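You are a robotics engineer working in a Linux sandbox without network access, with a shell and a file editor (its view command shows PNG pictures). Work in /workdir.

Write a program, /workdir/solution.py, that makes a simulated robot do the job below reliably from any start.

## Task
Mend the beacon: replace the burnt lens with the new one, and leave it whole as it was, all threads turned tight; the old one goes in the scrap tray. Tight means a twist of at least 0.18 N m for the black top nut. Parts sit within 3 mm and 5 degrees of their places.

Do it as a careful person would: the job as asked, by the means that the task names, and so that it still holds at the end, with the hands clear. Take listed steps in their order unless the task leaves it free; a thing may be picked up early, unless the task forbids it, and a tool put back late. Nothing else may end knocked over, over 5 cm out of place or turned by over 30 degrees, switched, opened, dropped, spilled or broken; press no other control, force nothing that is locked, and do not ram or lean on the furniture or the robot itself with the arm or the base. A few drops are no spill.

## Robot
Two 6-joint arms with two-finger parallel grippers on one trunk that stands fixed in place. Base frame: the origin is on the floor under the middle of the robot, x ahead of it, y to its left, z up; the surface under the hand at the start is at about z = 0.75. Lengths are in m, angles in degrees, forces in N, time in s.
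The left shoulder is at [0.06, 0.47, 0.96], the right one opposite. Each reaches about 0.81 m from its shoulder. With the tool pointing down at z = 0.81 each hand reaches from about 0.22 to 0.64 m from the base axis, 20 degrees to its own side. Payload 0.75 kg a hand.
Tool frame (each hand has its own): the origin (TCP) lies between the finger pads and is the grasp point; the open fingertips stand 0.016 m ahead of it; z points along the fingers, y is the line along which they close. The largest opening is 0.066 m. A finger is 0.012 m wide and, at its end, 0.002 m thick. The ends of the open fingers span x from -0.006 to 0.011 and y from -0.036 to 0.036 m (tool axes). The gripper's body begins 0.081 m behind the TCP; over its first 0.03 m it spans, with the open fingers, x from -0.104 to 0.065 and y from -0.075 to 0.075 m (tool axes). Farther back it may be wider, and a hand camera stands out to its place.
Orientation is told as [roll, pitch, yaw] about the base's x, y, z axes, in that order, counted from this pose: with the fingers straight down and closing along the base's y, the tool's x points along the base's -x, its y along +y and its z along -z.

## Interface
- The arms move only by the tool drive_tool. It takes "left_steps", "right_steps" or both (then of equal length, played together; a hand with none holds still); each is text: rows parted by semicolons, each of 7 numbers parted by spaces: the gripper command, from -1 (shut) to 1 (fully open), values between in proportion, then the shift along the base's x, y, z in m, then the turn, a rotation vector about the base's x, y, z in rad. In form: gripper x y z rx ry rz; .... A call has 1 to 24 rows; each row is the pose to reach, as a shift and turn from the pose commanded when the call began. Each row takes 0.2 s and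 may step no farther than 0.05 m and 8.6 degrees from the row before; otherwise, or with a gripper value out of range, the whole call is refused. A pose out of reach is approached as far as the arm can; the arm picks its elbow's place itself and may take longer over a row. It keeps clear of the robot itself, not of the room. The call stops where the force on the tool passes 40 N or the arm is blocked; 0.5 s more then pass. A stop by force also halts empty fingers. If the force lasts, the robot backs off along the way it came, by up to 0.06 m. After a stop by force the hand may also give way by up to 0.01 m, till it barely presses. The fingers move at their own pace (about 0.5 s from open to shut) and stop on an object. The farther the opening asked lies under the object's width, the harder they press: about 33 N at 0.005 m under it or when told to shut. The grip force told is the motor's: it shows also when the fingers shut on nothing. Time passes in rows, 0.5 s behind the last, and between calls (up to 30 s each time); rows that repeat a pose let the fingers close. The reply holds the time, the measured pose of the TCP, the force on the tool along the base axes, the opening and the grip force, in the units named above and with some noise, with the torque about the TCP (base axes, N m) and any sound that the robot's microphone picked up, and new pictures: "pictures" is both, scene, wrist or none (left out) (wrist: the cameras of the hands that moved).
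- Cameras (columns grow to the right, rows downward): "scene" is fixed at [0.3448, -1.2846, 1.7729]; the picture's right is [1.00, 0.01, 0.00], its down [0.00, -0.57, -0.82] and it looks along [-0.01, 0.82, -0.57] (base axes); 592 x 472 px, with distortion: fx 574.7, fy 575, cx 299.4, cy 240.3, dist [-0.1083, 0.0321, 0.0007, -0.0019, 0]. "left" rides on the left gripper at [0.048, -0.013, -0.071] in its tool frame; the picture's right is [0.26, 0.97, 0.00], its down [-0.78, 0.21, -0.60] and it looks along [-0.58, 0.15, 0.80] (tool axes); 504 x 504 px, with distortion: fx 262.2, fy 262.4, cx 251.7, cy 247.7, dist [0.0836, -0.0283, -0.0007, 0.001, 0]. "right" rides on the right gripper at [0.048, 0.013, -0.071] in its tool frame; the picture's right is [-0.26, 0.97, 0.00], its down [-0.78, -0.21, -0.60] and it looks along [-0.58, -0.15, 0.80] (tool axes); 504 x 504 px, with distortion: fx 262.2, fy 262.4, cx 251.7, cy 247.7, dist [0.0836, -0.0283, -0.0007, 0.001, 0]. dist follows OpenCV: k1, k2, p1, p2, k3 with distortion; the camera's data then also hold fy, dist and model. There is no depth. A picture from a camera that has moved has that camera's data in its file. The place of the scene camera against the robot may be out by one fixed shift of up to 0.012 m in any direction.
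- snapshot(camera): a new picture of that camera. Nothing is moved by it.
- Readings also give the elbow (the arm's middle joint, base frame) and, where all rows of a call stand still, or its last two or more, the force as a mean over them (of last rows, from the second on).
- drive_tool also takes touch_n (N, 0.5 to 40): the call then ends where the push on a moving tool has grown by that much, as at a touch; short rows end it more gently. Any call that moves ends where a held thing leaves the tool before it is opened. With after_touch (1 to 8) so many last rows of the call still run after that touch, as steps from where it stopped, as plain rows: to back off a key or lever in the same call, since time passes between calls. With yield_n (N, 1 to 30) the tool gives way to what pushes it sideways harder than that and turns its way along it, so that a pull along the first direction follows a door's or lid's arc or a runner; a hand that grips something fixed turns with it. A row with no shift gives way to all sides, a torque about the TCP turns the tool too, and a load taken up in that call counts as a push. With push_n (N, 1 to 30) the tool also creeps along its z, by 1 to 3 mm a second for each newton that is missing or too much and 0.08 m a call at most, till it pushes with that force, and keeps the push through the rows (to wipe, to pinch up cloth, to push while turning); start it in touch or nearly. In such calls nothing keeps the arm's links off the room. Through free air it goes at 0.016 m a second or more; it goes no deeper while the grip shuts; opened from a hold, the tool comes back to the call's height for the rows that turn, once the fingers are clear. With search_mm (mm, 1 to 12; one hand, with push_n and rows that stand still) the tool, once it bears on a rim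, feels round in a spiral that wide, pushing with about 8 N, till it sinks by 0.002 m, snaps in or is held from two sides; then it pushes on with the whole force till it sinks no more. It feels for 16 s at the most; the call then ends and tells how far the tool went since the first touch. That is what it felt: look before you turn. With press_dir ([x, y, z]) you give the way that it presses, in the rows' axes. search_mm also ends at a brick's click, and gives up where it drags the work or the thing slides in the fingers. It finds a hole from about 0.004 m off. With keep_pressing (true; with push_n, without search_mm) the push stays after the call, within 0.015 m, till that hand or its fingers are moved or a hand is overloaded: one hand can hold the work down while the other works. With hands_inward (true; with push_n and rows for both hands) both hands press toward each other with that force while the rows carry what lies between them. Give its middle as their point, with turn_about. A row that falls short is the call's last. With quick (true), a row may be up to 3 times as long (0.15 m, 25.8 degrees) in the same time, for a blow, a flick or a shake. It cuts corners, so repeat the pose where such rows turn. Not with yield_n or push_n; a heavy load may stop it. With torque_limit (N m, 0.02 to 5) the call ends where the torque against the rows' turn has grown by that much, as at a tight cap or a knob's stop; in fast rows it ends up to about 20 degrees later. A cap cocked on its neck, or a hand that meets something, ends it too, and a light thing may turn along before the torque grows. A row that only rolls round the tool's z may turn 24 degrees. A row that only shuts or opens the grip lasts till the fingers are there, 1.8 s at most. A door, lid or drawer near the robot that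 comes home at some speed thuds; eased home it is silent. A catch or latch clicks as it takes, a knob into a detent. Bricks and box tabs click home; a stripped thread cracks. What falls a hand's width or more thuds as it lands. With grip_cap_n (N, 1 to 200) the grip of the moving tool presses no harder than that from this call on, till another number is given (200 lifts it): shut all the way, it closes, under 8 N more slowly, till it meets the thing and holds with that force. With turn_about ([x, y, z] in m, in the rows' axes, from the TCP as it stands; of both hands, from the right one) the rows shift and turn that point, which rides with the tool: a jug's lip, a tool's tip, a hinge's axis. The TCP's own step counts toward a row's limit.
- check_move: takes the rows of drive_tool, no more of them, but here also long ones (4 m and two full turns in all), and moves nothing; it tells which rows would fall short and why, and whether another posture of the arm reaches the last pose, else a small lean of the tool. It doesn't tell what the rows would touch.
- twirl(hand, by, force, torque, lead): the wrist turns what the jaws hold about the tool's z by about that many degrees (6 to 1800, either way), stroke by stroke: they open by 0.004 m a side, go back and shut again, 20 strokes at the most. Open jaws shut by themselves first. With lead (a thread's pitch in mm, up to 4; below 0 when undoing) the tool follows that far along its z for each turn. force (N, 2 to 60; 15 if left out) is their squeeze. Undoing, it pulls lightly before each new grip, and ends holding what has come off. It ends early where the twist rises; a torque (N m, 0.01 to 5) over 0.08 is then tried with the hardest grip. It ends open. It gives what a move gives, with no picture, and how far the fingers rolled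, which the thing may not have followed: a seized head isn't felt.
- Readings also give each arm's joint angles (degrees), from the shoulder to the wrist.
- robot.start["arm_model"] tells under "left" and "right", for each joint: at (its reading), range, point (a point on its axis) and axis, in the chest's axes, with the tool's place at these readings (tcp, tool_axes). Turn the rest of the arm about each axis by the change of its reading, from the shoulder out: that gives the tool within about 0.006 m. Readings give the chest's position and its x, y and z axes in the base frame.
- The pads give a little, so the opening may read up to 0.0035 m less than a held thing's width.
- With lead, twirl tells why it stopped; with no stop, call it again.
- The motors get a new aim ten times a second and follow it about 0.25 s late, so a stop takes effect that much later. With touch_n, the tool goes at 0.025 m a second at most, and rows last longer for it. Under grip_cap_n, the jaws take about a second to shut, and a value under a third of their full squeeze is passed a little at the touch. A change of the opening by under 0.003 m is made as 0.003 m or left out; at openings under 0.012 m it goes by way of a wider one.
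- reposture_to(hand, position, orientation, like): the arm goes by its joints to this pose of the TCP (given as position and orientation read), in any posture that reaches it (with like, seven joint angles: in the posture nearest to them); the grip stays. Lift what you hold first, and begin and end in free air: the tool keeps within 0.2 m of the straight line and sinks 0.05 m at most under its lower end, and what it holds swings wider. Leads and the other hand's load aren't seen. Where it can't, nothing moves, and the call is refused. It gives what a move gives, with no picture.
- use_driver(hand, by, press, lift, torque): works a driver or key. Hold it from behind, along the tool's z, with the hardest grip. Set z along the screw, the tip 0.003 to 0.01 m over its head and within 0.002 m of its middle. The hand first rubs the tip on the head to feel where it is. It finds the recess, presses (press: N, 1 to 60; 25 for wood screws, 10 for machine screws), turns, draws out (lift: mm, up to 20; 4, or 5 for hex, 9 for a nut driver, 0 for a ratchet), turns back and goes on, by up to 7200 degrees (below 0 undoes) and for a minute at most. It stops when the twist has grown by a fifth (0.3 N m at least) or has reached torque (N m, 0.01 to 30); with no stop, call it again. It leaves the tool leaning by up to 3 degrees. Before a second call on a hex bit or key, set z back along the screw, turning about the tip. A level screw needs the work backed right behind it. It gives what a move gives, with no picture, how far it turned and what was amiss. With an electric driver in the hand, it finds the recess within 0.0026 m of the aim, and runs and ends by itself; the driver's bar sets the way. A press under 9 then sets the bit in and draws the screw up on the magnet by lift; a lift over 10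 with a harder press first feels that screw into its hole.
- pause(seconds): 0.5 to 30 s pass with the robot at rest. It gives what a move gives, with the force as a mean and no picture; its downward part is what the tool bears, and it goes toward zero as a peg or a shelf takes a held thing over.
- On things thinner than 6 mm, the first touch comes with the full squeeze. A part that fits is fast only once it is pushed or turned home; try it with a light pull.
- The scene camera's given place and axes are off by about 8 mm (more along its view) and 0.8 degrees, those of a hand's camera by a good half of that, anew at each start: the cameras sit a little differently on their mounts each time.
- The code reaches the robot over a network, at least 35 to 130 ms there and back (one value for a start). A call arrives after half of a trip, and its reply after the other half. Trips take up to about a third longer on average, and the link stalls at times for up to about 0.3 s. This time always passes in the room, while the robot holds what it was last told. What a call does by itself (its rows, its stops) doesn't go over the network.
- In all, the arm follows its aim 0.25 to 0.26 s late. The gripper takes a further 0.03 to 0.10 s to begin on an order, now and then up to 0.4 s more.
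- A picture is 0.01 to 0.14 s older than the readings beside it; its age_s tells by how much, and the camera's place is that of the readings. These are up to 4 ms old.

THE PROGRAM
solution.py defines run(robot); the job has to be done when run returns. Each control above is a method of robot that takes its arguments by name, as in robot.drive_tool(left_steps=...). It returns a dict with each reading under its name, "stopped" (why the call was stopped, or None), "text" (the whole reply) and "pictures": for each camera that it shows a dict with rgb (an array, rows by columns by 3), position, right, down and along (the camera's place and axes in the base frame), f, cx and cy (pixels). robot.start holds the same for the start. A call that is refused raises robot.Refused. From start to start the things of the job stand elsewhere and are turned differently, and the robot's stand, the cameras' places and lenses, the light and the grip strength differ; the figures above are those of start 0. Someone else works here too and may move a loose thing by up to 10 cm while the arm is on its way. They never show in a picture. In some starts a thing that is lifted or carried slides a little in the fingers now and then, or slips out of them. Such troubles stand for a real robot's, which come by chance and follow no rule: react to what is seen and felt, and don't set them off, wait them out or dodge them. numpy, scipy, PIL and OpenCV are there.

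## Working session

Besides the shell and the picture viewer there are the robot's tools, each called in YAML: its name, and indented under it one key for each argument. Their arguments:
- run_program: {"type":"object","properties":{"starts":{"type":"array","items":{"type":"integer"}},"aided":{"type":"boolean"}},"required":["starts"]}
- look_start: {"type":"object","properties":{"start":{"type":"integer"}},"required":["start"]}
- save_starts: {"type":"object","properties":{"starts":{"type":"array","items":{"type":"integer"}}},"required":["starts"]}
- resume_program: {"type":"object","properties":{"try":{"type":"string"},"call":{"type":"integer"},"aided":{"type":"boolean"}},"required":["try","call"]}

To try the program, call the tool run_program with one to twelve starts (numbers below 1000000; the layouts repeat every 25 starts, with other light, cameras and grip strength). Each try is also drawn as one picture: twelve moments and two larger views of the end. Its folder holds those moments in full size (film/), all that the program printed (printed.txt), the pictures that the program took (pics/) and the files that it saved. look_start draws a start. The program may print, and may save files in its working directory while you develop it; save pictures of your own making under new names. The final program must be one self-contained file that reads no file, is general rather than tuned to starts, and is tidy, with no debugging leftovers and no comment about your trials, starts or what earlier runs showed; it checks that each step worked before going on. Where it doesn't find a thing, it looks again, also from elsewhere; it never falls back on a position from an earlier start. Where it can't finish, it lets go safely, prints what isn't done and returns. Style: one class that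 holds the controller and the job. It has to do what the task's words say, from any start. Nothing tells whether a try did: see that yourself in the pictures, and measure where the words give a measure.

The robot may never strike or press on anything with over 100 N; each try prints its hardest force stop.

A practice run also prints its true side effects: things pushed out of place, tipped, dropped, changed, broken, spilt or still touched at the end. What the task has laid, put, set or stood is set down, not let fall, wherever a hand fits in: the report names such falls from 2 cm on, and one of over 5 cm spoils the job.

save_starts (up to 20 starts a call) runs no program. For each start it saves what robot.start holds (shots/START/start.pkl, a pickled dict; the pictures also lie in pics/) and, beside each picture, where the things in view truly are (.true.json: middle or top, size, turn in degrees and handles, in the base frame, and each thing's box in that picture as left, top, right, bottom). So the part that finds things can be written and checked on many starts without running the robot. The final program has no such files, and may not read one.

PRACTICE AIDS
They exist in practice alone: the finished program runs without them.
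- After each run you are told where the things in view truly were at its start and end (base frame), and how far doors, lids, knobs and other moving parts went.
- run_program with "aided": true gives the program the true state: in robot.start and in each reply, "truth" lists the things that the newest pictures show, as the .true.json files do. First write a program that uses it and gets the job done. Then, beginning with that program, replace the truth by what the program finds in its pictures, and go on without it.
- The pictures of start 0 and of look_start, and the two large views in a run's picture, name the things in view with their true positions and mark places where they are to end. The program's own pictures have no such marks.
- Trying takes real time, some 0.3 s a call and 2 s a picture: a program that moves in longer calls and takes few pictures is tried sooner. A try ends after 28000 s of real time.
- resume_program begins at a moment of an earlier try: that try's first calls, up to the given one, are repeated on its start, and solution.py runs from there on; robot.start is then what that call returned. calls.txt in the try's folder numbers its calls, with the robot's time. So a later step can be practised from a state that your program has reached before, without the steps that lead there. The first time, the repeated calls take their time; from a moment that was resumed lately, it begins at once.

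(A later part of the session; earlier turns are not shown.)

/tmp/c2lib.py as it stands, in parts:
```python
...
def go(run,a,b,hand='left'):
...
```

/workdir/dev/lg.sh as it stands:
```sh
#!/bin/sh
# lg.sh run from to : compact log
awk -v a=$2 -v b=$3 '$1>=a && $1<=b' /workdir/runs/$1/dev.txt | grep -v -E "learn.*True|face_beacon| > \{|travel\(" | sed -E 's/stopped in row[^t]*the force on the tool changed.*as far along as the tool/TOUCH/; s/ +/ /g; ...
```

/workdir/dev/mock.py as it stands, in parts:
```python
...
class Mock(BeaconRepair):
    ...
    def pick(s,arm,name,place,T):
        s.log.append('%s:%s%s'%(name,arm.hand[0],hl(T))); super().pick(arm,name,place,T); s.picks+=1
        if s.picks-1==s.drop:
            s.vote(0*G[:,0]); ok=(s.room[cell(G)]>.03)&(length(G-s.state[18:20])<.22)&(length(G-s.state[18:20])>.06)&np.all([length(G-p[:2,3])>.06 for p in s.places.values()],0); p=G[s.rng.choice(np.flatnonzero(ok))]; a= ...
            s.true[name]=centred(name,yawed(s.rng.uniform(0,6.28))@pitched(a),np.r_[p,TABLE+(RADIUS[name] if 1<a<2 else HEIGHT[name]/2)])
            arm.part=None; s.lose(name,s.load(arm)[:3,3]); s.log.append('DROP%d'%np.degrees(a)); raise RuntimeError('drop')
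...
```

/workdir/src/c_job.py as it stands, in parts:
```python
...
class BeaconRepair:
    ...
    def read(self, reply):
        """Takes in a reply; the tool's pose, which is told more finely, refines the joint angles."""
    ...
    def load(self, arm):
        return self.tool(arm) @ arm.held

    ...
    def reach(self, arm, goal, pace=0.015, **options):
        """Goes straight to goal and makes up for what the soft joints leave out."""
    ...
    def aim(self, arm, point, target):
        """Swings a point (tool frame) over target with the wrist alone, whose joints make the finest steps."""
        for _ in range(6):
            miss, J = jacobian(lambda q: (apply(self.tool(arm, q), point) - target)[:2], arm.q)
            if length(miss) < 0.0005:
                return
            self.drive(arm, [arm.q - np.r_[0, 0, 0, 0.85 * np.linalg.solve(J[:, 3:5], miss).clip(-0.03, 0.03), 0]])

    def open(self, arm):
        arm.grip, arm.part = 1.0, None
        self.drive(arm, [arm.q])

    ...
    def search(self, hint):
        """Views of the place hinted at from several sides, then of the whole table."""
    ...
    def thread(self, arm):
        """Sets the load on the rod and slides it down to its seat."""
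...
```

View /tmp/m.png

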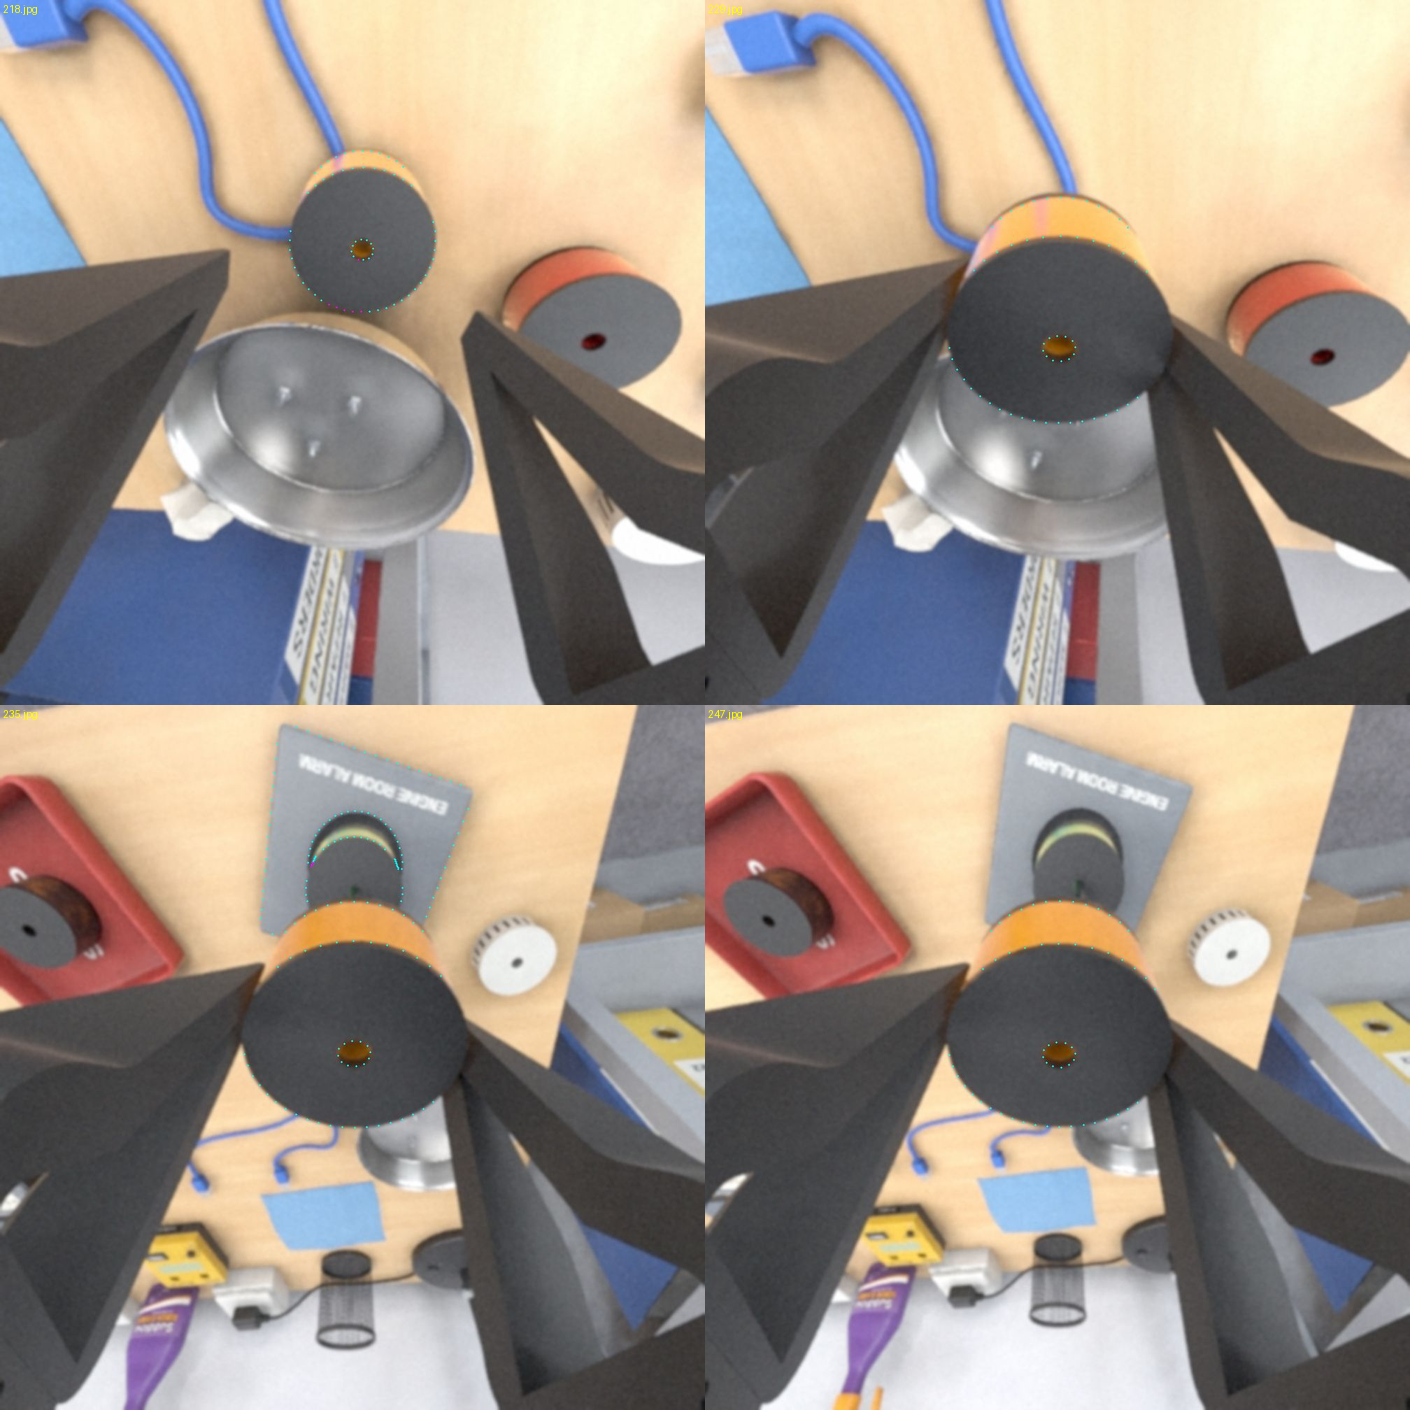

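```bash
cd /workdir; grep -H "search_mm" runs/02[2-5]*/dev.txt | sed -E 's/ +/ /g; s/\{.*\}//' | cut -c1-200; echo; grep -c "thread(" runs/02[2-5]*/dev.txt | awk -F: '{s+=$2} END {print s}'; cat /tmp/c1.py; cat /tmp/d1.py
```

```text
runs/023_start3/dev.txt: 259 444 >  the left tool went since the first touch: [-0.0011, 0.001, -0.0241] stopped in row 2 (left hand): it sank and bears again, or is held from two sides; the commanded 
runs/023_start9/dev.txt: 314 507 >  the left tool went since the first touch: [0.0036, 0.0061, -0.0002]
runs/024_start0/dev.txt: 488 834 >  the left tool went since the first touch: [-0.0055, 0.0037, -0.0342] stopped in row 2 (left hand): it sank and bears again, or is held from two sides; the commanded
runs/024_start10/dev.txt: 390 658 >  the left tool went since the first touch: [0.0001, 0.002, -0.0043]
runs/024_start5/dev.txt: 332 560 >  the left tool went since the first touch: [-0.0004, 0.0019, -0.0553]
runs/024_start5/dev.txt: 394 652 >  the left tool went since the first touch: [-0.0025, 0.004, -0.0343] stopped in row 2 (left hand): it sank and bears again, or is held from two sides; the commanded 
runs/024_start7/dev.txt: 402 691 >  the right tool went since the first touch: [-0.0036, -0.0016, -0.0101] stopped in row 2 (right hand): it sank and bears again, or is held from two sides; the comman
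runs/025_start1/dev.txt: 471 798 >  the left tool went since the first touch: [0.0005, 0.0023, -0.0044]
runs/025_start11/dev.txt: 349 596 >  the left tool went since the first touch: [-0.0004, 0.0007, -0.0006]
runs/025_start14/dev.txt: 231 415 >  the left tool went since the first touch: [-0.0034, 0.0046, -0.0724]
runs/025_start14/dev.txt: 262 475 >  the left tool went since the first touch: [-0.001, 0.0004, -0.0558] stopped in row 2 (left hand): it sank and bears again, or is held from two sides; the commanded
runs/025_start14/dev.txt: 294 519 >  the left tool went since the first touch: [0.0012, 0.0033, -0.0101] stopped in row 2 (left hand): it sank and bears again, or is held from two sides; the commanded
runs/025_start15/dev.txt: 242 405 >  the left tool went since the first touch: [-0.0081, -0.0062, -0.0001]
runs/025_start16/dev.txt: 256 438 >  the left tool went since the first touch: [-0.0037, 0.0046, -0.0604]
runs/025_start16/dev.txt: 324 535 >  the right tool went since the first touch: [-0.0004, -0.0002, -0.0093] stopped in row 2 (right hand): it sank and bears again, or is held from two sides; the comma
runs/025_start16/dev.txt: 359 596 >  the right tool went since the first touch: [-0.002, -0.003, -0.0021]
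runs/025_start18/dev.txt: 327 537 >  the left tool went since the first touch: [-0.0007, 0.0006, -0.024] stopped in row 2 (left hand): it sank and bears again, or is held from two sides; the commanded
runs/025_start4/dev.txt: 309 501 >  the left tool went since the first touch: [-0.0033, 0.0032, -0.0341] stopped in row 2 (left hand): it sank and bears again, or is held from two sides; the commanded
runs/025_start4/dev.txt: 333 549 >  the left tool went since the first touch: [0.0073, 0.0073, -0.0043]

97
import pickle,sys,numpy as np
run,a,b=sys.argv[1],int(sys.argv[2]),int(sys.argv[3])
hand=sys.argv[4] if len(sys.argv)>4 else 'left'
calls=pickle.load(open(f'/workdir/runs/{run}/calls.pkl','rb'))
for i in range(a,b+1):
    n,k,o=calls[i-1]
    if 't' not in o: print(i,n); continue
    rows=k.get(hand+'_steps','')
    last=rows.split(';')[-1] if rows else ''
    print(i,n,o['t'],len(rows.split(';')),' '.join('%.3f'%float(x) for x in last.split()),'|',o[hand+'_position'],o[hand+'_orientation'],o[hand+'_contact_force'],o[hand+'_width'],(o.get('stopped') or '')[:20], {x:y for x,y in k.items() if 'steps' not in x and x not in('position','orientation','like')})
    ex=[l for l in o['text'].split('\n') if not l.startswith(('left','right','chest','t:','taken','truth','stopped'))]
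    if ex: print('      ',' '.join(ex)[:200])
    for t in o.get('truth',[]):
        if t['name'] in sys.argv[5:]: print('        ',t['name'],t['centre'],t.get('tilt'))
exec(open('/workdir/dev/off3.py').read())
def why(j,arm,q,loaded=False):
    spare = np.minimum(q - arm.limits[0], arm.limits[1] - q)
    errors=j.state[arm.errors]; spheres=HAND_SPHERES
    if loaded: spheres = np.vstack([spheres, np.r_[middle_of(arm.part, arm.held), np.hypot(RADIUS[arm.part], HEIGHT[arm.part] / 2)]])
    T, _, joints = chain(arm, q[None] + errors[:6])
    forearm = joints[:, 4:5] + np.array([[0], [0.3], [0.6]]) * (joints[:, 2:3] - joints[:, 4:5])
    points = np.concatenate([apply(T, spheres[:, :3]), forearm], 1) + errors[6:]
    radii = np.r_[spheres[:, 3], 0.05, 0.045, 0.045]
    print('q',np.degrees(q).round(),'cost %.1f'%j.strain(arm,q[None],loaded)[0],'clear',[int(1e3*(distance_to(s, points) - radii).min()) for s in j.solids(arm)])
if __name__=='__main__':
  r=Replay('023_start0'); j=r.j
  print([(a.hand,a.resting,mm(j.tool(a)[:3,3])) for a in j.arms])
  for a in j.arms:
    print(np.degrees(a.limits))
    why(j,a,a.q); why(j,a,j.joints_for(a,rest_pose(a.side)))
```

```bash
cd /workdir; cat > /tmp/s1.py <<'E'
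import pickle,sys,glob,re,numpy as np
np.set_printoptions(suppress=True,precision=1,linewidth=200)
TN = {'new': 'new lens', 'red': 'red lens', 'burnt': 'burnt lens', 'sounder': 'white sounder', 'nut': 'black top nut'}
R=[]
for d in sorted(sum([glob.glob(f'/workdir/runs/{a}*') for a in sys.argv[1:]],[])):
    try: calls=pickle.load(open(d+'/calls.pkl','rb'))
    except Exception: continue
    L=open(d+'/dev.txt').read().split('\n')
    for i,l in enumerate(L):
        if 'thread(' not in l: continue
        name=[re.search(r'pick\(\w+, (\w+)',x).group(1) for x in L[:i] if 'pick(' in x][-1]
        nxt=[x for x in L[i:i+22]]
        a=[k for k,x in enumerate(nxt) if ' aim(' in x]
        if not a: continue
        x=nxt[a[0]]; n=int(x.split()[0]); hand=re.search(r'aim\((\w+)',x).group(1)
        srch=any('search_mm' in y for y in nxt[a[0]:a[0]+5])
        foot=np.array(re.search(r'foot-B \[(.*?)\]',x).group(1).split(),float)
        lean=[re.search(r'l(\d+),',y).group(1) for y in nxt[:a[0]] if 'reach(' in y][-1]
        T={}
        for c in calls[:n]:
            for t in c[2].get('truth',[]): T[t['name']]=t
        o=calls[n-1][2]; yaw=np.radians(o[hand+'_orientation'][2])
        rod=np.mean([T[k]['centre'][:2] for k in ('beacon base','green lens')],0)
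        e=(np.array(T[TN[name]]['centre'][:2])-rod)*1e3-foot[:2]
        c,s=np.cos(yaw),np.sin(yaw); et=np.array([c*e[0]+s*e[1],-s*e[0]+c*e[1]])
        R.append((hand=='left',list(TN).index(name),srch,*et,int(lean)))
        if '-v' in sys.argv: print(d[-11:],n,hand[0],name,'l'+lean,et,foot[:2],T[TN[name]].get('tilt'),'S'*srch)
R=np.array(R,float)
for h in (1,0):
    for k,n in enumerate(TN):
        m=(R[:,0]==h)&(R[:,1]==k)
        if m.any(): print('left' if h else 'right',n,m.sum(),'search',R[m,2].sum(),'mean',R[m,3:5].mean(0),'sd',R[m,3:5].std(0))
E
python3 /tmp/s1.py 023 024 025 -v
```

```text
Traceback (most recent call last):
  File "/tmp/s1.py", line 22, in <module>
    o=calls[n-1][2]; yaw=np.radians(o[hand+'_orientation'][2])
                                    ~^^^^^^^^^^^^^^^^^^^^^
KeyError: 'left_orientation'
```

```bash
cd /workdir; sed -i "s/o=calls\[n-1\]\[2\]; yaw/o=[c[2] for c in calls[:n] if hand+'_orientation' in c[2]][-1]; yaw/" /tmp/s1.py; python3 /tmp/s1.py 023 024 025 -v | awk '/S$/ || /search/'; python3 - <<'E'
import pickle
c=pickle.load(open('/workdir/runs/025_start15/calls.pkl','rb'))
print([t for t in c[237][2]['truth'] if 'lens' in t['name'] or 'beacon' in t['name']])
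E
```

```text
/023_start3 256 l sounder l10 [ 1.3 -0.1] [0.2 0. ] 0 S
/023_start9 311 l nut l2 [-1.6  0.6] [0.  0.3] 2 S
/024_start0 485 l sounder l19 [2.8 0.4] [0.3 0.2] 1 S
024_start10 387 l nut l3 [-0.  -1.3] [-0.  -0.1] 2 S
/024_start5 329 l new l9 [-0.4 -0.2] [-1.6  2.3] 2 S
/024_start5 391 l sounder l10 [ 0.4 -0.3] [ 1. -1.] 0 S
/024_start7 399 r sounder l10 [ 0.7 -0.8] [-0.1  0.5] 0 S
/025_start1 468 l nut l1 [ 0.1 -1.8] [0.1 0.4] 1 S
025_start11 346 l nut l0 [0.6 0.3] [-0.1  0.7] 1 S
025_start14 228 l new l49 [0.9 0.5] [ 0.4 -0.1] 0 S
025_start14 259 l red l9 [-0.2  0.4] [-0.1 -0.4] 1 S
025_start14 291 l sounder l0 [1.4 0.1] [-0.1 -0.1] 1 S
025_start15 239 l new l0 [-0.3 -1.3] [-0.2 -0.4] 0 S
025_start16 253 l new l34 [1.1 0.1] [ 0.2 -0.3] 1 S
025_start16 321 r sounder l9 [ 0.7 -0.8] [0.9 0. ] 1 S
025_start16 356 r nut l9 [ 0.3 -1.6] [-0.4 -0.1] 1 S
025_start18 324 l sounder l1 [0.3 0.7] [ 0.3 -0.3] 1 S
/025_start4 306 l sounder l10 [ 1.2 -0. ] [0.2 0.9] 0 S
/025_start4 330 l nut l10 [0.6 0.3] [0.4 0.3] 0 S
left new 20 search 4.0 mean [-0.3  0. ] sd [0.8 0.7]
left red 19 search 1.0 mean [-0.   0.1] sd [0.5 0.4]
left sounder 17 search 6.0 mean [0.5 0.1] sd [0.9 0.7]
left nut 16 search 5.0 mean [-0.3 -0.1] sd [0.7 0.7]
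right new 4 search 0.0 mean [-0.1  0.4] sd [0.4 0.8]
right red 5 search 0.0 mean [-0.1 -0.1] sd [0.5 0.4]
right sounder 5 search 2.0 mean [ 0.8 -0.2] sd [0.5 0.7]
right nut 4 search 1.0 mean [-0.4 -0.4] sd [0.6 0.7]
[{'name': 'beacon base', 'centre': [0.394, 0.244, 0.833], 'size': [0.11, 0.11, 0.166], 'yaw': -113.0, 'tilt': 0, 'foot_top_z': [0.75, 0.916]}, {'name': 'green lens', 'centre': [0.394, 0.243, 0.802], 'size': [0.05, 0.05, 0.032], 'yaw': -113.0, 'tilt': 0, 'foot_top_z': [0.786, 0.818]}, {'name': 'new lens', 'centre': [0.394, 0.243, 0.936], 'size': [0.05, 0.05, 0.032], 'yaw': 68.0, 'tilt': 1, 'foot_top_z': [0.92, 0.953]}, {'name': 'red lens', 'centre': [0.527, 0.227, 0.766], 'size': [0.05, 0.05, 0.032], 'yaw': -113.0, 'tilt': 0, 'foot_top_z': [0.75, 0.782]}, {'name': 'burnt lens', 'centre': [0.397, 0.04, 0.77], 'size': [0.05, 0.05, 0.032], 'yaw': -135.0, 'tilt': 0, 'foot_top_z': [0.754, 0.786]}]
```

```bash
cd /workdir; python3 /tmp/s1.py 023 024 025 -v | grep -v search | python3 -c "
import sys,re,numpy as np
R=[]
for l in sys.stdin:
    a=re.findall(r'\[(.*?)\]',l); e=np.array(a[0].split(),float); R.append((np.hypot(*e),l.strip().endswith('S'),'nut' in l))
R=np.array(R)
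for lo,hi in((0,.4),(.4,.7),(.7,1),(1,1.3),(1.3,1.7),(1.7,5)):
    m=(R[:,0]>=lo)&(R[:,0]<hi); print(lo,hi,m.sum(),R[m,1].sum())
"; sh dev/lg.sh 025_start14 225 234 260; sh dev/lg.sh 025_start14 256 264 260;  sh dev/lg.sh 025_start11 343 354 260
```

```text
0 0.4 11 0.0
0.4 0.7 26 5.0
0.7 1 20 1.0
1 1.3 17 5.0
1.3 1.7 10 5.0
1.7 5 6 3.0
 228 399 aim(left, [18.8 -0.0 20.8], [293.4 135.4 749.9]) -> None tcp-B [0.2 3.6 200.0] w 48.8 Fz 0.0 M 0.03 foot-B [0.4 -0.1 172.3] tilt [0.3 -0.5]
 230 402 rise(left, -0.0156, 0.0030, touch_n=4) -> stopped in row 6 (left hand): the force on the tool changed by as much as was asked; the commanded pose now lies on the row's line, as far along as the tool got tcp-B [0.3 4.5 193.2] w 48.8 Fz -0.9 M 0.02 foot
 233 417 rise(left, -0.0200, 0.0080, touch_n=12) -> None tcp-B [-2.5 5.6 100.7] w 48.8 Fz 0.8 M 0.00 foot-B [-2.5 1.1 73.0] tilt [0.5 1.1]
 256 457 reach(left, [295 134 950] h-44 l9, 0.0050) -> None miss [-0.8 -0.0 0.3 0.0 -0.1 -0.0]
 257 457 . pic 257 red score 0.97 share 0.83 like 0.89 moved [-0.1 -0.0 0.0 -0.1 0.1 -0.0]
 257 457 . pic 257 beacon score 0.90 share 0.70 like 0.60 moved [-0.2 0.5 -0.3 0.3 -0.6 0.3]
 259 458 aim(left, [6.7 0.2 26.3], [291.7 135.3 749.9]) -> None tcp-B [2.1 -1.7 198.1] w 47.5 Fz 0.7 M 0.00 foot-B [-0.1 -0.4 171.0] tilt [1.0 0.5]
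 261 461 rise(left, -0.0143, 0.0030, touch_n=4) -> stopped in row 6 (left hand): the force on the tool changed by as much as was asked; the commanded pose now lies on the row's line, as far along as the tool got tcp-B [1.9 -0.4 190.7] w 47.5 Fz -1.6 M 0.00 foo
 346 576 aim(left, [-1.0 -0.0 27.0], [280.3 154.1 749.9]) -> None tcp-B [-0.7 1.1 197.6] w 25.7 Fz -0.1 M -0.04 foot-B [-0.1 0.7 170.6] tilt [0.1 -0.0]
 348 578 rise(left, -0.0139, 0.0030, touch_n=4) -> stopped in row 5 (left hand): the force on the tool changed by as much as was asked; the commanded pose now lies on the row's line, as far along as the tool got tcp-B [-1.4 0.5 191.0] w 25.7 Fz -1.2 M 0.00 foo
 352 599 rise(left, -0.0060, 0.0030, touch_n=4) -> stopped in row 2 (left hand): the force on the tool changed by as much as was asked; the commanded pose now lies on the row's line, as far along as the tool got tcp-B [-1.7 1.0 188.5] w 25.7 Fz -0.1 M 0.02 foo
 352 599 lower(left, 0.9122) -> -0.0008 tcp-B [-1.7 1.0 188.5] w 25.7 Fz -0.1 M 0.02 foot-B [-0.9 -0.4 161.5] tilt [-0.2 1.9]
```

```bash
cd /workdir; for r in 025_start23 025_start6 025_start11; do echo $r; grep "learn" runs/$r/dev.txt | sed -E 's/.*(pic[0-9]+).*true (.*) tilt.*/\1 \2/; s/ +/ /g' | awk '{k=$2 $3 $4 $5 $6; if(k!=p) printf "%s; ", $0; p=k}' | cut -c1-900; echo; grep -n "unscrew()\|tighten()" runs/$r/dev.txt; done; sed -n 50,75p runs/025_start1/dev.txt | cut -c1-200
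```

```text
025_start23
pic16 [488.0 125.0 750.0] -102.0; pic117 [487.0 127.0 750.0] -100.0; pic124 [485.0 127.0 750.0] -101.0; pic386 [483.0 125.0 750.0] -104.0; pic391 [479.0 124.0 750.0] -107.0; pic410 [477.0 123.0 750.0] -109.0; pic420 [471.0 122.0 750.0] -116.0; pic430 [471.0 122.0 750.0] -117.0; pic455 [467.0 124.0 750.0] -129.0; pic469 [466.0 125.0 750.0] -132.0; 

71:  43    97  unscrew()
355: 358   541  tighten()
025_start6
pic18 [266.0 -65.0 750.0] -73.0; pic96 [267.0 -65.0 750.0] -73.0; pic421 [266.0 -65.0 750.0] -74.0; pic460 [268.0 -65.0 750.0] -77.0; pic468 [269.0 -65.0 750.0] -77.0; pic479 [271.0 -66.0 750.0] -97.0; 

64:  40    99  unscrew()
476: 388   620  tighten()
025_start11
pic15 [285.0 153.0 750.0] -151.0; pic357 [285.0 153.0 750.0] -152.0; pic378 [284.0 154.0 750.0] -153.0; pic398 [282.0 154.0 750.0] -154.0; pic430 [282.0 154.0 750.0] -155.0; pic463 [284.0 157.0 750.0] -174.0; 

74:  42   111  unscrew()
372: 355   602  tighten()
  32    86    travel(left, [ 210  330 1070] h-57 l6) -> None miss [-0.1 -1.8 -2.3  0.4  0.5 -0.3]
  33    90    travel(right, [325 -35 991] h68 l20) -> None miss [-0.9 -0.5 -1.6 -0.0  0.2  0.0]
  34    90    . pic 34 beacon score 0.96 share 1.00 like 0.97 moved [ 0.7 -0.5  0.4  0.1 -0.2 -0.5]
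  34    90    learn(pic34, ) -> True B [354.6  35.8 779.8] yaw 21.4 true [357.0  35.0 780.0] -69.0 tilt 0
  35    91   travel(right, [349  22 968] h68 l20) -> None miss [ 0.5 -0.9 -0.8 -0.0  0.2 -0.2]
  37    95   reach(right, [354  35 930] h68 l20, 0.0080, touch_n=15) -> None miss [-0.5  0.6  1.8  0.2  0.2  0.1]
  38    96   aim(right, [2.0 0.0 9.0], [354.6  35.8 920.8]) -> None tcp-B [ -0.7  -1.5 146.1] w 65.9 Fz 0.2 M -0.05
  39    97   shut(right, beacon, 200) -> True tcp-B [ -1.0  -1.2 145.9] w 47.7 Fz 1.5 M -0.03
  43   101   !!! carry_beacon Refused('row 1 steps farther than a row can; nothing moved') Traceback (most recent call last):
  File "solution.py", line 1549, in g
    try: r = f(j, *a, **k)
             ~^^^^^^^^^^^^
  File "solution.py", line 1292, in carry_beacon
    require(not self.move(arm, shifted(start, shift), 0.005), "the beacon met something")
                ~~~~~~~~~^^^^^^^^^^^^^^^^^^^^^^^^^^^^^^^^^^^
  File "solution.py", line 716, in move
    return self.drive(arm, self.line(arm, arm.q, self.joints_for(arm, goal), pace), **options)
           ~~~~~~~~~~^^^^^^^^^^^^^^^^^^^^^^^^^^^^^^^^^^^^^^^^^^^^^^^^^^^^^^^^^^^^^^^^^^^^^^^^^
  File "solution.py", line 691, in drive
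    stopped = self.read(self.robot.drive_tool(**{f"{arm.hand}_steps": rows}, **options))["stopped"]
                        ~~~~~~~~~~~~~~~~~~~~~^^^^^^^^^^^^^^^^^^^^^^^^^^^^^^^^^^^^^^^^^^
  File "solution.py", line 1505, in f
    o = getattr(s.r, name)(**k); s.t = o.get('t', s.t); s.calls.append((name, k, {a: b for a, b in o.items() if a != 'pictures'}))
           ~~~~~~~~~~~~^^
```

```bash
cd /workdir; python3 /tmp/c1.py 025_start1 39 50 right 'beacon base' 'new lens'| cut -c1-260; sh dev/lg.sh 025_start1 43 120 170 | grep -v "^ *File\|pic "
```

```text
39 drive_tool 97.0 3 -1.000 0.000 0.000 0.000 0.000 -0.000 -0.000 | [0.3525, 0.0441, 0.9283] [-2.6, -21.6, 66.7] [-2.3, -4.3, 1.5] 0.0477  {'grip_cap_n': 200}
         beacon base [0.357, 0.035, 0.863] 0
         new lens [0.357, 0.044, 0.766] 0
40 reposture_to 97.9 1  | [0.3523, 0.0439, 0.9283] [-2.7, -21.5, 66.7] [-0.6, -1.0, -3.2] 0.0477  {'hand': 'right'}
         beacon base [0.357, 0.035, 0.863] 0
         new lens [0.357, 0.044, 0.766] 0
41 drive_tool 99.0 1 1.000 0.000 -0.000 0.000 0.000 -0.000 0.000 | [0.353, 0.0455, 0.929] [-2.8, -22.0, 66.8] [-0.3, 0.7, -1.0] 0.0657  {}
         beacon base [0.357, 0.035, 0.863] 0
         new lens [0.357, 0.044, 0.766] 0
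42 drive_tool 101.0 7 1.000 -0.004 -0.020 0.062 0.017 -0.013 -0.015 | [0.3478, 0.0278, 0.9798] [-2.9, -21.9, 66.3] [-0.3, 0.1, -1.9] 0.0657  {}
         beacon base [0.357, 0.035, 0.863] 0
         new lens [0.357, 0.044, 0.766] 0
43 reposture_to 101.8 1  | [0.3479, 0.0278, 0.9802] [-2.9, -21.9, 66.3] [0.7, 1.5, -1.1] 0.0657  {'hand': 'left'}
         beacon base [0.357, 0.035, 0.863] 0
         new lens [0.357, 0.044, 0.766] 0
44 reposture_to 102.6 1  | [0.3487, 0.0293, 0.9811] [-3.0, -22.4, 66.3] [0.5, 1.7, -0.1] 0.0657  {'hand': 'right'}
         beacon base [0.357, 0.035, 0.863] 0
         new lens [0.357, 0.044, 0.766] 0
45 drive_tool 108.5 24 1.000 -0.131 -0.340 0.077 -0.237 0.123 -0.203 | [0.2208, -0.3094, 1.0719] [-3.9, -8.2, 54.9] [1.3, 1.7, 1.9] 0.0657  {}
         beacon base [0.357, 0.035, 0.863] 0
         new lens [0.357, 0.044, 0.766] 0
46 drive_tool 109.5 2 1.000 -0.002 -0.021 -0.003 -0.012 0.012 -0.001 | [0.2184, -0.329, 1.0689] [-3.5, -7.2, 54.9] [1.5, 1.9, 1.2] 0.0657  {}
         beacon base [0.357, 0.035, 0.863] 0
         new lens [0.357, 0.044, 0.766] 0
47 drive_tool 112.5 1  | [0.2181, -0.3293, 1.0686] [-3.4, -7.1, 54.9] [1.1, 2.2, 1.2] 0.0657  {}
         beacon base [0.357, 0.035, 0.863] 0
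         new lens [0.357, 0.044, 0.766] 0
48 snapshot
49 drive_tool 115.3 1  | [0.2182, -0.3294, 1.0681] [-3.4, -7.1, 54.9] [0.0, 1.2, 1.0] 0.0657  {}
         beacon base [0.357, 0.035, 0.863] 0
         new lens [0.357, 0.044, 0.766] 0
50 snapshot
 43 101 !!! carry_beacon Refused('row 1 steps farther than a row can; nothing moved') Traceback (most recent call last):
 43 101 recover()
 45 103 find_beacon()
 62 146 carry_beacon([], [])
 68 157 reach(right, [354 34 930] h68 l20, 0.0080, touch_n=15) -> None miss [1.5 0.0 -0.2 -0.1 -0.2 -0.1]
 69 157 aim(right, [2.0 0.0 9.0], [354.2 35.4 920.9]) -> None tcp-B [-0.3 -1.2 150.2] w 65.7 Fz -0.1 M 0.05
 70 159 shut(right, beacon, 200) -> True tcp-B [-1.2 -0.9 150.4] w 47.6 Fz 0.8 M 0.03
 76 179 rise(right, -0.0674, 0.0030, touch_n=4) -> stopped in row 7 (right hand): the force on the tool changed by as much as was asked; the commanded pose now lies on th
 76 179 lower(right, 0.7500) -> -0.0006 tcp-B [115.8 -85.5 119.9] w 47.6 Fz -12.4 M 0.01 foot-B [117.8 -84.6 -30.4] tilt [-0.3 0.0]
 79 183 find_beacon()
 94 219 find(new)
 98 228 find ends -> None new [355.2 42.8 764.7] true [357.0 44.0 766.0] tray? [350.8 -247.6 764.0] true [354.0 -247.0 764.0]
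 98 228 find(tray)
 103 237 find ends -> None new [355.2 42.8 764.7] true [357.0 44.0 766.0] tray [350.8 -246.5 764.0] true [354.0 -247.0 764.0]
 103 237 shift(new, park=True)
 103 237 pick(right, new, [355 43 749] h-0 l0, [355 43 778] h67 l10)
 108 248 reach(right, [353 46 779] h67 l10, 0.0080, touch_n=15) -> None miss [0.5 0.2 0.2 -0.0 0.0 0.0]
 114 252 aim(right, [2.0 0.0 9.0], [353.3 46.0 769.9]) -> None tcp-B [-118.9 95.4 29.2] w 65.7 Fz 1.6 M -0.01
 115 254 shut(right, new, 25) -> True tcp-B [-118.5 94.5 29.0] w 47.5 Fz 0.6 M -0.01
 116 255 rise(right, 0.0150, 0.0060) -> None tcp-B [-118.5 93.5 41.3] w 47.5 Fz -1.7 M 0.01 foot-B [-118.3 93.0 12.4] tilt [0.2 0.3]
 117 257 rise(right, 0.0428, 0.0100) -> None tcp-B [-117.6 95.3 84.9] w 47.5 Fz -2.1 M 0.06 foot-B [-117.5 94.9 56.0] tilt [0.2 0.1]
 118 257 set_down(right, [], [], 0)
 120 261 shows(pic120, [350 -90 750] h-0 l0, 0.0340, 0) -> True 
```

```bash
cd /workdir; for r in "025_start23 358" "025_start6 388" "025_start11 400"; do set -- $r; echo $1; awk -v a=$2 '$1>=a' runs/$1/dev.txt | grep "wind(\|learn" | sed -E 's/ +/ /g; s/stopped in row ([0-9]+)[^t]*the (twist|torque|force).*turns/STOP\1 turns/; s/learn.*true/ true/; s/tcp-B//; s/wind\(, //' | grep -v "w 6[56]" | cut -c1-150; done
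```

```text
025_start23
 360 543  true [485.0 127.0 750.0] -101.0 tilt 0
 363 547  true [485.0 127.0 750.0] -101.0 tilt 0
 375 561 -2.3562, push_n=3, press_dir=[..]) -> None turns 5.55  [ -0.6 -1.0 186.1] w 25.8 Fz -2.7 M -0.06
 378 566  true [485.0 127.0 750.0] -101.0 tilt 0
 383 574 -2.3562, torque_limit=0.2000) -> None turns 4.80  [ -2.8 -2.0 184.2] w 25.8 Fz 0.4 M 0.05
 386 579  true [483.0 125.0 750.0] -104.0 tilt 0
 388 585 -2.3562, torque_limit=0.2000) -> None turns 4.05  [ -4.2 -3.2 184.3] w 25.8 Fz 0.1 M 0.07
 391 590  true [479.0 124.0 750.0] -107.0 tilt 0
 395 598 -2.3562, torque_limit=0.2000) -> None turns 3.30  [ -0.5 -1.5 189.5] w 25.8 Fz -0.5 M 0.01
 398 602  true [479.0 124.0 750.0] -107.0 tilt 0
 407 614 -2.3562, torque_limit=0.2000) -> None turns 2.55  [ -2.5 -2.1 177.7] w 25.8 Fz 6.0 M 0.09
 410 619  true [477.0 123.0 750.0] -109.0 tilt 0
 417 630 -2.3562, torque_limit=0.2000) -> None turns 1.80  [ -7.1 -3.5 189.8] w 25.8 Fz -1.9 M 0.07
 420 634  true [471.0 122.0 750.0] -116.0 tilt 0
 427 645 -2.3562, torque_limit=0.2000) -> None turns 1.05  [ -2.0 -0.8 182.9] w 25.8 Fz -1.2 M 0.08
 430 649  true [471.0 122.0 750.0] -117.0 tilt 0
 439 661 -2.3562, torque_limit=0.2000) -> None turns 0.30  [ 1.4 -1.2 179.4] w 25.8 Fz 3.5 M 0.10
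 442 665  true [471.0 122.0 750.0] -117.0 tilt 0
 452 677 -2.3562, torque_limit=0.2000) -> stopped in row 5 (left hand): the torque grew by the amount asked; the commanded pose is now the measured on
 455 679  true [467.0 124.0 750.0] -129.0 tilt 0
 462 685 0.3190) -> None turns 0.09  [ -0.5 -0.8 187.4] w 25.8 Fz 0.7 M 0.28
 463 686 0.2422) -> None turns 0.08  [ -1.1 -0.3 187.4] w 25.8 Fz 1.5 M 0.41
 464 687 0.1637) -> None turns 0.07  [ -0.5 -0.4 187.4] w 25.8 Fz -0.2 M 0.41
 469 695  true [466.0 125.0 750.0] -132.0 tilt 0
025_start6
 390 621  true [267.0 -65.0 750.0] -73.0 tilt 0
 393 625  true [267.0 -65.0 750.0] -73.0 tilt 0
 399 634 -2.3562, push_n=3, press_dir=[..]) -> None turns 5.55  [ -0.0 0.3 186.1] w 26.3 Fz -1.3 M 0.01
 402 638  true [267.0 -65.0 750.0] -73.0 tilt 0
 408 648 -2.3562, torque_limit=0.2000) -> None turns 4.80  [ -0.2 0.2 185.8] w 26.3 Fz -0.3 M 0.06
 411 652  true [267.0 -65.0 750.0] -73.0 tilt 0
 413 659 -2.3562, torque_limit=0.2000) -> None turns 4.05  [ -0.1 0.3 185.7] w 26.3 Fz 0.7 M 0.10
 416 663  true [267.0 -65.0 750.0] -73.0 tilt 0
 418 670 -2.3562, torque_limit=0.2000) -> None turns 3.30  [ -0.1 -0.8 185.5] w 26.3 Fz -0.4 M 0.06
 421 674  true [266.0 -65.0 750.0] -74.0 tilt 0
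 423 680 -2.3562, torque_limit=0.2000) -> None turns 2.55  [ -0.3 0.1 185.5] w 26.3 Fz 0.1 M 0.05
 426 685  true [266.0 -65.0 750.0] -74.0 tilt 0
 435 697 -2.3562, torque_limit=0.2000) -> None turns 1.80  [ 0.2 -0.1 183.1] w 26.3 Fz -0.2 M 0.05
 438 701  true [266.0 -65.0 750.0] -74.0 tilt 0
 446 712 -2.3562, torque_limit=0.2000) -> None turns 1.05  [ 0.3 -0.9 183.8] w 26.3 Fz -0.7 M 0.09
 449 716  true [266.0 -65.0 750.0] -74.0 tilt 0
 457 727 -2.3562, torque_limit=0.2000) -> None turns 0.30  [ 2.1 0.7 185.8] w 26.3 Fz 0.0 M 0.14
 460 732  true [268.0 -65.0 750.0] -77.0 tilt 0
 465 739 -2.3562, torque_limit=0.2000) -> stopped in row 4 (right hand): the torque grew by the amount asked; the commanded pose is now the measured o
 468 741  true [269.0 -65.0 750.0] -77.0 tilt 0
 471 744 0.3247) -> None turns 0.15  [ 2.4 -0.7 181.9] w 25.6 Fz -4.3 M 0.08
 472 745 0.2322) -> None turns 0.13  [ 2.5 -0.7 181.8] w 25.6 Fz 1.2 M 0.33
 473 746 0.1518) -> None turns 0.12  [ 2.3 -0.7 181.8] w 25.6 Fz -1.9 M 0.18
 474 746 0.0646) -> None turns 0.11  [ 2.1 -0.7 181.8] w 25.6 Fz -1.2 M 0.24
 475 747 -0.0228) -> None turns 0.09  [ 1.9 -0.8 181.8] w 25.6 Fz -1.7 M 0.21
 476 748 -0.1120) -> None turns 0.08  [ 1.9 -0.6 181.8] w 25.6 Fz -1.8 M 0.27
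 479 751  true [271.0 -66.0 750.0] -97.0 tilt 0
 485 758 -2.3562, torque_limit=0.2000) -> stopped in row 2 (right hand): the torque grew by the amount asked; the commanded pose is now the measured o
 488 761  true [271.0 -66.0 750.0] -97.0 tilt 0
 491 764 0.3184) -> None turns 0.06  [ -0.4 0.7 181.6] w 25.9 Fz 2.9 M 0.32
 492 765 0.2449) -> None turns 0.04  [ -0.3 0.7 181.6] w 25.9 Fz 5.2 M 0.36
 497 772  true [271.0 -66.0 750.0] -97.0 tilt 0
025_start11
 407 679 -2.3562, torque_limit=0.2000) -> None turns 2.55  [ 0.1 -0.0 184.9] w 25.7 Fz 0.7 M 0.02
 410 684  true [282.0 154.0 750.0] -154.0 tilt 0
 418 695 -2.3562, torque_limit=0.2000) -> None turns 1.80  [ -0.6 -0.0 184.1] w 25.7 Fz -0.5 M 0.07
 421 700  true [282.0 154.0 750.0] -154.0 tilt 0
 427 710 -2.3562, torque_limit=0.2000) -> None turns 1.06  [ -1.8 0.5 182.5] w 25.7 Fz 1.2 M 0.06
 430 714  true [282.0 154.0 750.0] -155.0 tilt 0
 433 722 -2.3562, torque_limit=0.2000) -> None turns 0.31  [ -0.1 -0.2 183.0] w 25.7 Fz -0.6 M 0.11
 436 726  true [282.0 154.0 750.0] -155.0 tilt 0
 445 737 -2.3562, torque_limit=0.2000) -> stopped in row 3 (left hand): the torque grew by the amount asked; the commanded pose is now the measured on
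 448 739  true [282.0 154.0 750.0] -155.0 tilt 0
 453 744 0.3081) -> None turns 0.18  [ 0.5 0.7 181.7] w 26.1 Fz -1.5 M 0.20
 454 745 0.2280) -> None turns 0.17  [ 0.8 0.8 181.7] w 26.1 Fz -1.0 M 0.29
 455 746 0.1496) -> None turns 0.16  [ 1.2 0.6 181.7] w 26.1 Fz -0.4 M 0.31
 456 747 0.0659) -> None turns 0.14  [ 1.0 1.1 181.7] w 26.1 Fz -1.6 M 0.23
 457 748 -0.0215) -> None turns 0.13  [ 1.5 0.9 181.7] w 26.1 Fz 0.3 M 0.43
 458 748 -0.1000) -> None turns 0.12  [ 1.5 1.7 181.6] w 26.1 Fz -1.7 M 0.25
 463 756  true [284.0 157.0 750.0] -174.0 tilt 0
```

```bash
cd /workdir; cat /tmp/c2lib.py; sh dev/lg.sh 025_start23 392 421 190; python3 -c "
exec(open('/tmp/c2lib.py').read()); go('025_start23',396,420)"
```

```text
import pickle,sys,numpy as np
sys.path.insert(0,'/workdir')
src=open('/workdir/src/a_geometry.py').read()+open('/workdir/src/b_vision.py').read()+open('/workdir/src/c_job.py').read()
exec(src)
np.set_printoptions(suppress=True,precision=2,linewidth=200)
def go(run,a,b,hand='left'):
    calls=pickle.load(open(f'/workdir/runs/{run}/calls.pkl','rb'))
    j=BeaconRepair.__new__(BeaconRepair); j.__dict__.update(pickle.load(open(f'/workdir/runs/{run}/job.pkl','rb')))
    arm=j.arms[HANDS.index(hand)]; cmd=None; prev=None
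    for i,(n,k,o) in enumerate(calls,1):
        if 't' not in o: continue
        if n=='reposture_to' and k['hand']==hand: cmd=pose(Rotation.from_euler('xyz',k['orientation'],degrees=True).as_matrix()@TOOL_DOWN,k['position'])
        elif n=='drive_tool' and hand+'_steps' in k:
            r=np.array(k[hand+'_steps'].split(';')[-1].split(),float)
            cmd=pose(turn(r[4:])@cmd[:3,:3],cmd[:3,3]+r[1:4])
        else: 
            j.read(o); prev=arm.q; continue
        j.read(o)
        if a<=i<=b and not o.get('stopped'):
            arm.part='beacon' if o[hand+'_width']<.055 else None
            sag,band=j.give(arm,arm.q)
            print(i,n[:5],'dq',np.degrees(arm.q-prev)[:5],'cmd-q',np.degrees(backward(arm,cmd)-arm.q)[:5],'sag',np.degrees(sag)[1:5],'band',np.degrees(band)[1:3],'z',o[hand+'_position'][2],'Fz',o[hand+'_contact_force'][2])
        prev=arm.q
 393 591 reach(left, [481 129 935] h96 l0, 0.0050) -> None miss [0.5 -0.1 0.1 0.1 0.1 0.0]
 393 591 aim(left, [0.0 0.0 9.0], [480.7 129.1 910.0]) -> None tcp-B [-0.5 0.1 185.0] w 66.0 Fz -0.5 M 0.03
 394 594 shut(left, nut, 18) -> True tcp-B [0.1 -0.5 189.6] w 25.8 Fz -0.2 M 0.01
 395 598 wind(, -2.3562, torque_limit=0.2000) -> None turns 3.30 tcp-B [-0.5 -1.5 189.5] w 25.8 Fz -0.5 M 0.01
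 397 602 wind(, 2.3562) -> None turns 3.30 tcp-B [-0.1 -2.4 191.6] w 66.0 Fz -1.1 M -0.06
 398 602 . pic 398 beacon score 0.89 share 0.98 like 0.60 moved [-0.2 -0.1 -0.1 -0.0 -0.0 -0.4]
 399 603 reach(left, [480 129 934] h96 l0, 0.0050) -> None miss [0.1 0.5 -0.5 0.1 0.3 0.2]
 405 608 aim(left, [0.0 0.0 9.0], [480.5 129.2 909.2]) -> None tcp-B [-0.3 0.0 180.0] w 66.0 Fz 0.1 M 0.02
 406 611 shut(left, nut, 18) -> True tcp-B [0.4 0.3 178.6] w 25.8 Fz 0.0 M -0.03
 407 614 wind(, -2.3562, torque_limit=0.2000) -> None turns 2.55 tcp-B [-2.5 -2.1 177.7] w 25.8 Fz 6.0 M 0.09
 409 619 wind(, 2.3562) -> None turns 2.55 tcp-B [-0.7 0.1 178.3] w 66.0 Fz -1.3 M -0.03
 410 619 . pic 410 beacon score 0.87 share 0.96 like 0.60 moved [-1.7 -1.2 -0.4 -0.1 0.0 -1.7]
 413 622 reach(left, [479 129 933] h96 l0, 0.0050) -> None miss [0.2 1.0 -3.4 -0.0 0.2 0.2]
 415 623 aim(left, [0.0 0.0 9.0], [479.0 128.8 908.5]) -> None tcp-B [0.1 0.2 188.3] w 66.0 Fz 0.9 M 0.05
 416 626 shut(left, nut, 18) -> True tcp-B [-0.4 1.9 189.4] w 25.8 Fz -0.9 M 0.04
 417 630 wind(, -2.3562, torque_limit=0.2000) -> None turns 1.80 tcp-B [-7.1 -3.5 189.8] w 25.8 Fz -1.9 M 0.07
 419 634 wind(, 2.3562) -> None turns 1.80 tcp-B [-3.5 -2.8 192.3] w 66.0 Fz -0.3 M -0.02
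 420 634 . pic 420 beacon score 0.96 share 0.98 like 0.60 moved [-5.4 -2.6 0.4 0.2 -0.1 -6.9]
396 drive dq [-0.   -0.01 -0.03 -0.01  0.05] cmd-q [-0.15 -1.66 -0.78 -0.09 -0.1 ] sag [-1.19 -0.66 -0.01 -0.01] band [0.81 0.51] z 0.939 Fz -1.2
397 drive dq [-0.03 -0.02 -0.3  -0.02  0.05] cmd-q [-0.12 -1.64 -0.48 -0.07 -0.15] sag [-1.19 -0.67 -0.01 -0.01] band [0.81 0.51] z 0.9408 Fz -1.1
399 drive dq [ 0.06  0.05  1.23  0.23 -0.92] cmd-q [ 0.37 -0.21 -0.57 -0.06  0.28] sag [-1.19 -0.66 -0.   -0.01] band [0.81 0.51] z 0.9339 Fz -0.4
400 drive dq [0.03 0.18 0.19 0.17 0.18] cmd-q [ 0.33 -0.39 -0.75  0.01  0.16] sag [-1.19 -0.66 -0.   -0.  ] band [0.81 0.51] z 0.9312 Fz -0.3
401 drive dq [ 0.05  0.14 -0.03 -0.14 -0.1 ] cmd-q [ 0.29 -0.52 -0.72 -0.07 -0.3 ] sag [-1.19 -0.66 -0.   -0.  ] band [0.81 0.51] z 0.9301 Fz -0.1
402 drive dq [ 0.03  0.05  0.04 -0.03 -0.5 ] cmd-q [ 0.25 -0.58 -0.76 -0.16 -0.  ] sag [-1.19 -0.66 -0.   -0.01] band [0.81 0.51] z 0.9294 Fz -0.1
403 drive dq [ 0.    0.04 -0.06 -0.14  0.04] cmd-q [ 0.25 -0.61 -0.7  -0.18  0.23] sag [-1.19 -0.66 -0.   -0.01] band [0.81 0.51] z 0.9294 Fz 0.5
404 drive dq [-0.01  0.2  -0.31 -0.03  0.74] cmd-q [ 0.26 -0.81 -0.39 -0.2  -0.3 ] sag [-1.19 -0.66 -0.01 -0.  ] band [0.81 0.51] z 0.9291 Fz -0.3
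405 drive dq [ 0.03 -0.01  0.01 -0.15 -0.13] cmd-q [ 0.22 -0.81 -0.4  -0.05 -0.35] sag [-1.19 -0.66 -0.01 -0.  ] band [0.81 0.51] z 0.9291 Fz 0.1
406 drive dq [ 0.08 -0.01  0.29 -0.01 -0.42] cmd-q [ 0.15 -0.79 -0.7  -0.04  0.07] sag [-2.98 -1.65 -0.01 -0.01] band [1.22 0.51] z 0.9277 Fz 0.0
407 drive dq [-0.32  0.18 -0.14 -0.19  0.3 ] cmd-q [ 0.47 -0.97 -0.55  0.15 -0.24] sag [-2.98 -1.65 -0.02 -0.  ] band [1.22 0.51] z 0.9268 Fz 6.0
408 drive dq [ 0.15 -0.06  0.2  -0.02 -0.54] cmd-q [ 0.32 -0.91 -0.76  0.17  0.31] sag [-1.19 -0.66 -0.01 -0.  ] band [0.81 0.51] z 0.9263 Fz 0.5
409 drive dq [ 0.05  0.04 -0.28  0.3   0.63] cmd-q [ 0.27 -0.95 -0.47 -0.13 -0.33] sag [-1.19 -0.66 -0.01 -0.  ] band [0.81 0.51] z 0.9274 Fz -1.3
411 drive dq [-0.01 -0.32  0.36  0.11 -0.61] cmd-q [-0.41 -2.33 -0.2   0.04  0.13] sag [-1.19 -0.66 -0.   -0.01] band [0.81 0.51] z 0.9286 Fz -0.2
412 drive dq [-0.13 -0.31  0.22 -0.06  0.3 ] cmd-q [-0.42 -2.38 -0.42 -0.06  0.29] sag [-1.19 -0.66 -0.01 -0.  ] band [0.81 0.51] z 0.9304 Fz -1.2
413 drive dq [-0.15 -0.14 -0.79  0.13  0.65] cmd-q [-0.27 -2.25 -0.55 -0.03 -0.2 ] sag [-1.19 -0.66 -0.   -0.01] band [0.81 0.51] z 0.9358 Fz -0.3
414 drive dq [ 0.01 -0.28  0.16  0.05 -0.38] cmd-q [-0.28 -1.96 -0.71  0.25  0.59] sag [-1.19 -0.67 -0.   -0.01] band [0.81 0.51] z 0.9376 Fz -0.7
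415 drive dq [ 0.01 -0.19  0.41  0.22 -0.02] cmd-q [-0.29 -1.77 -1.12  0.19  0.74] sag [-1.19 -0.66 -0.   -0.01] band [0.81 0.51] z 0.9372 Fz 0.9
416 drive dq [-0.01 -0.01 -0.2   0.3   0.6 ] cmd-q [-0.29 -1.76 -0.93 -0.12  0.13] sag [-2.97 -1.66  0.01 -0.01] band [1.22 0.51] z 0.9383 Fz -0.9
417 drive dq [-0.84 -0.01 -0.05 -0.18  0.56] cmd-q [ 0.55 -1.75 -0.88  0.06 -0.42] sag [-2.96 -1.65  0.   -0.  ] band [1.22 0.51] z 0.9387 Fz -1.9
418 drive dq [ 0.21 -0.01 -0.39  0.12 -0.03] cmd-q [ 0.35 -1.74 -0.49 -0.06 -0.39] sag [-1.19 -0.66  0.   -0.01] band [0.81 0.51] z 0.9408 Fz 0.1
419 drive dq [ 0.12 -0.07  0.05 -0.16 -0.24] cmd-q [ 0.23 -1.67 -0.53  0.1  -0.15] sag [-1.19 -0.66  0.   -0.01] band [0.81 0.51] z 0.9412 Fz -0.3
```

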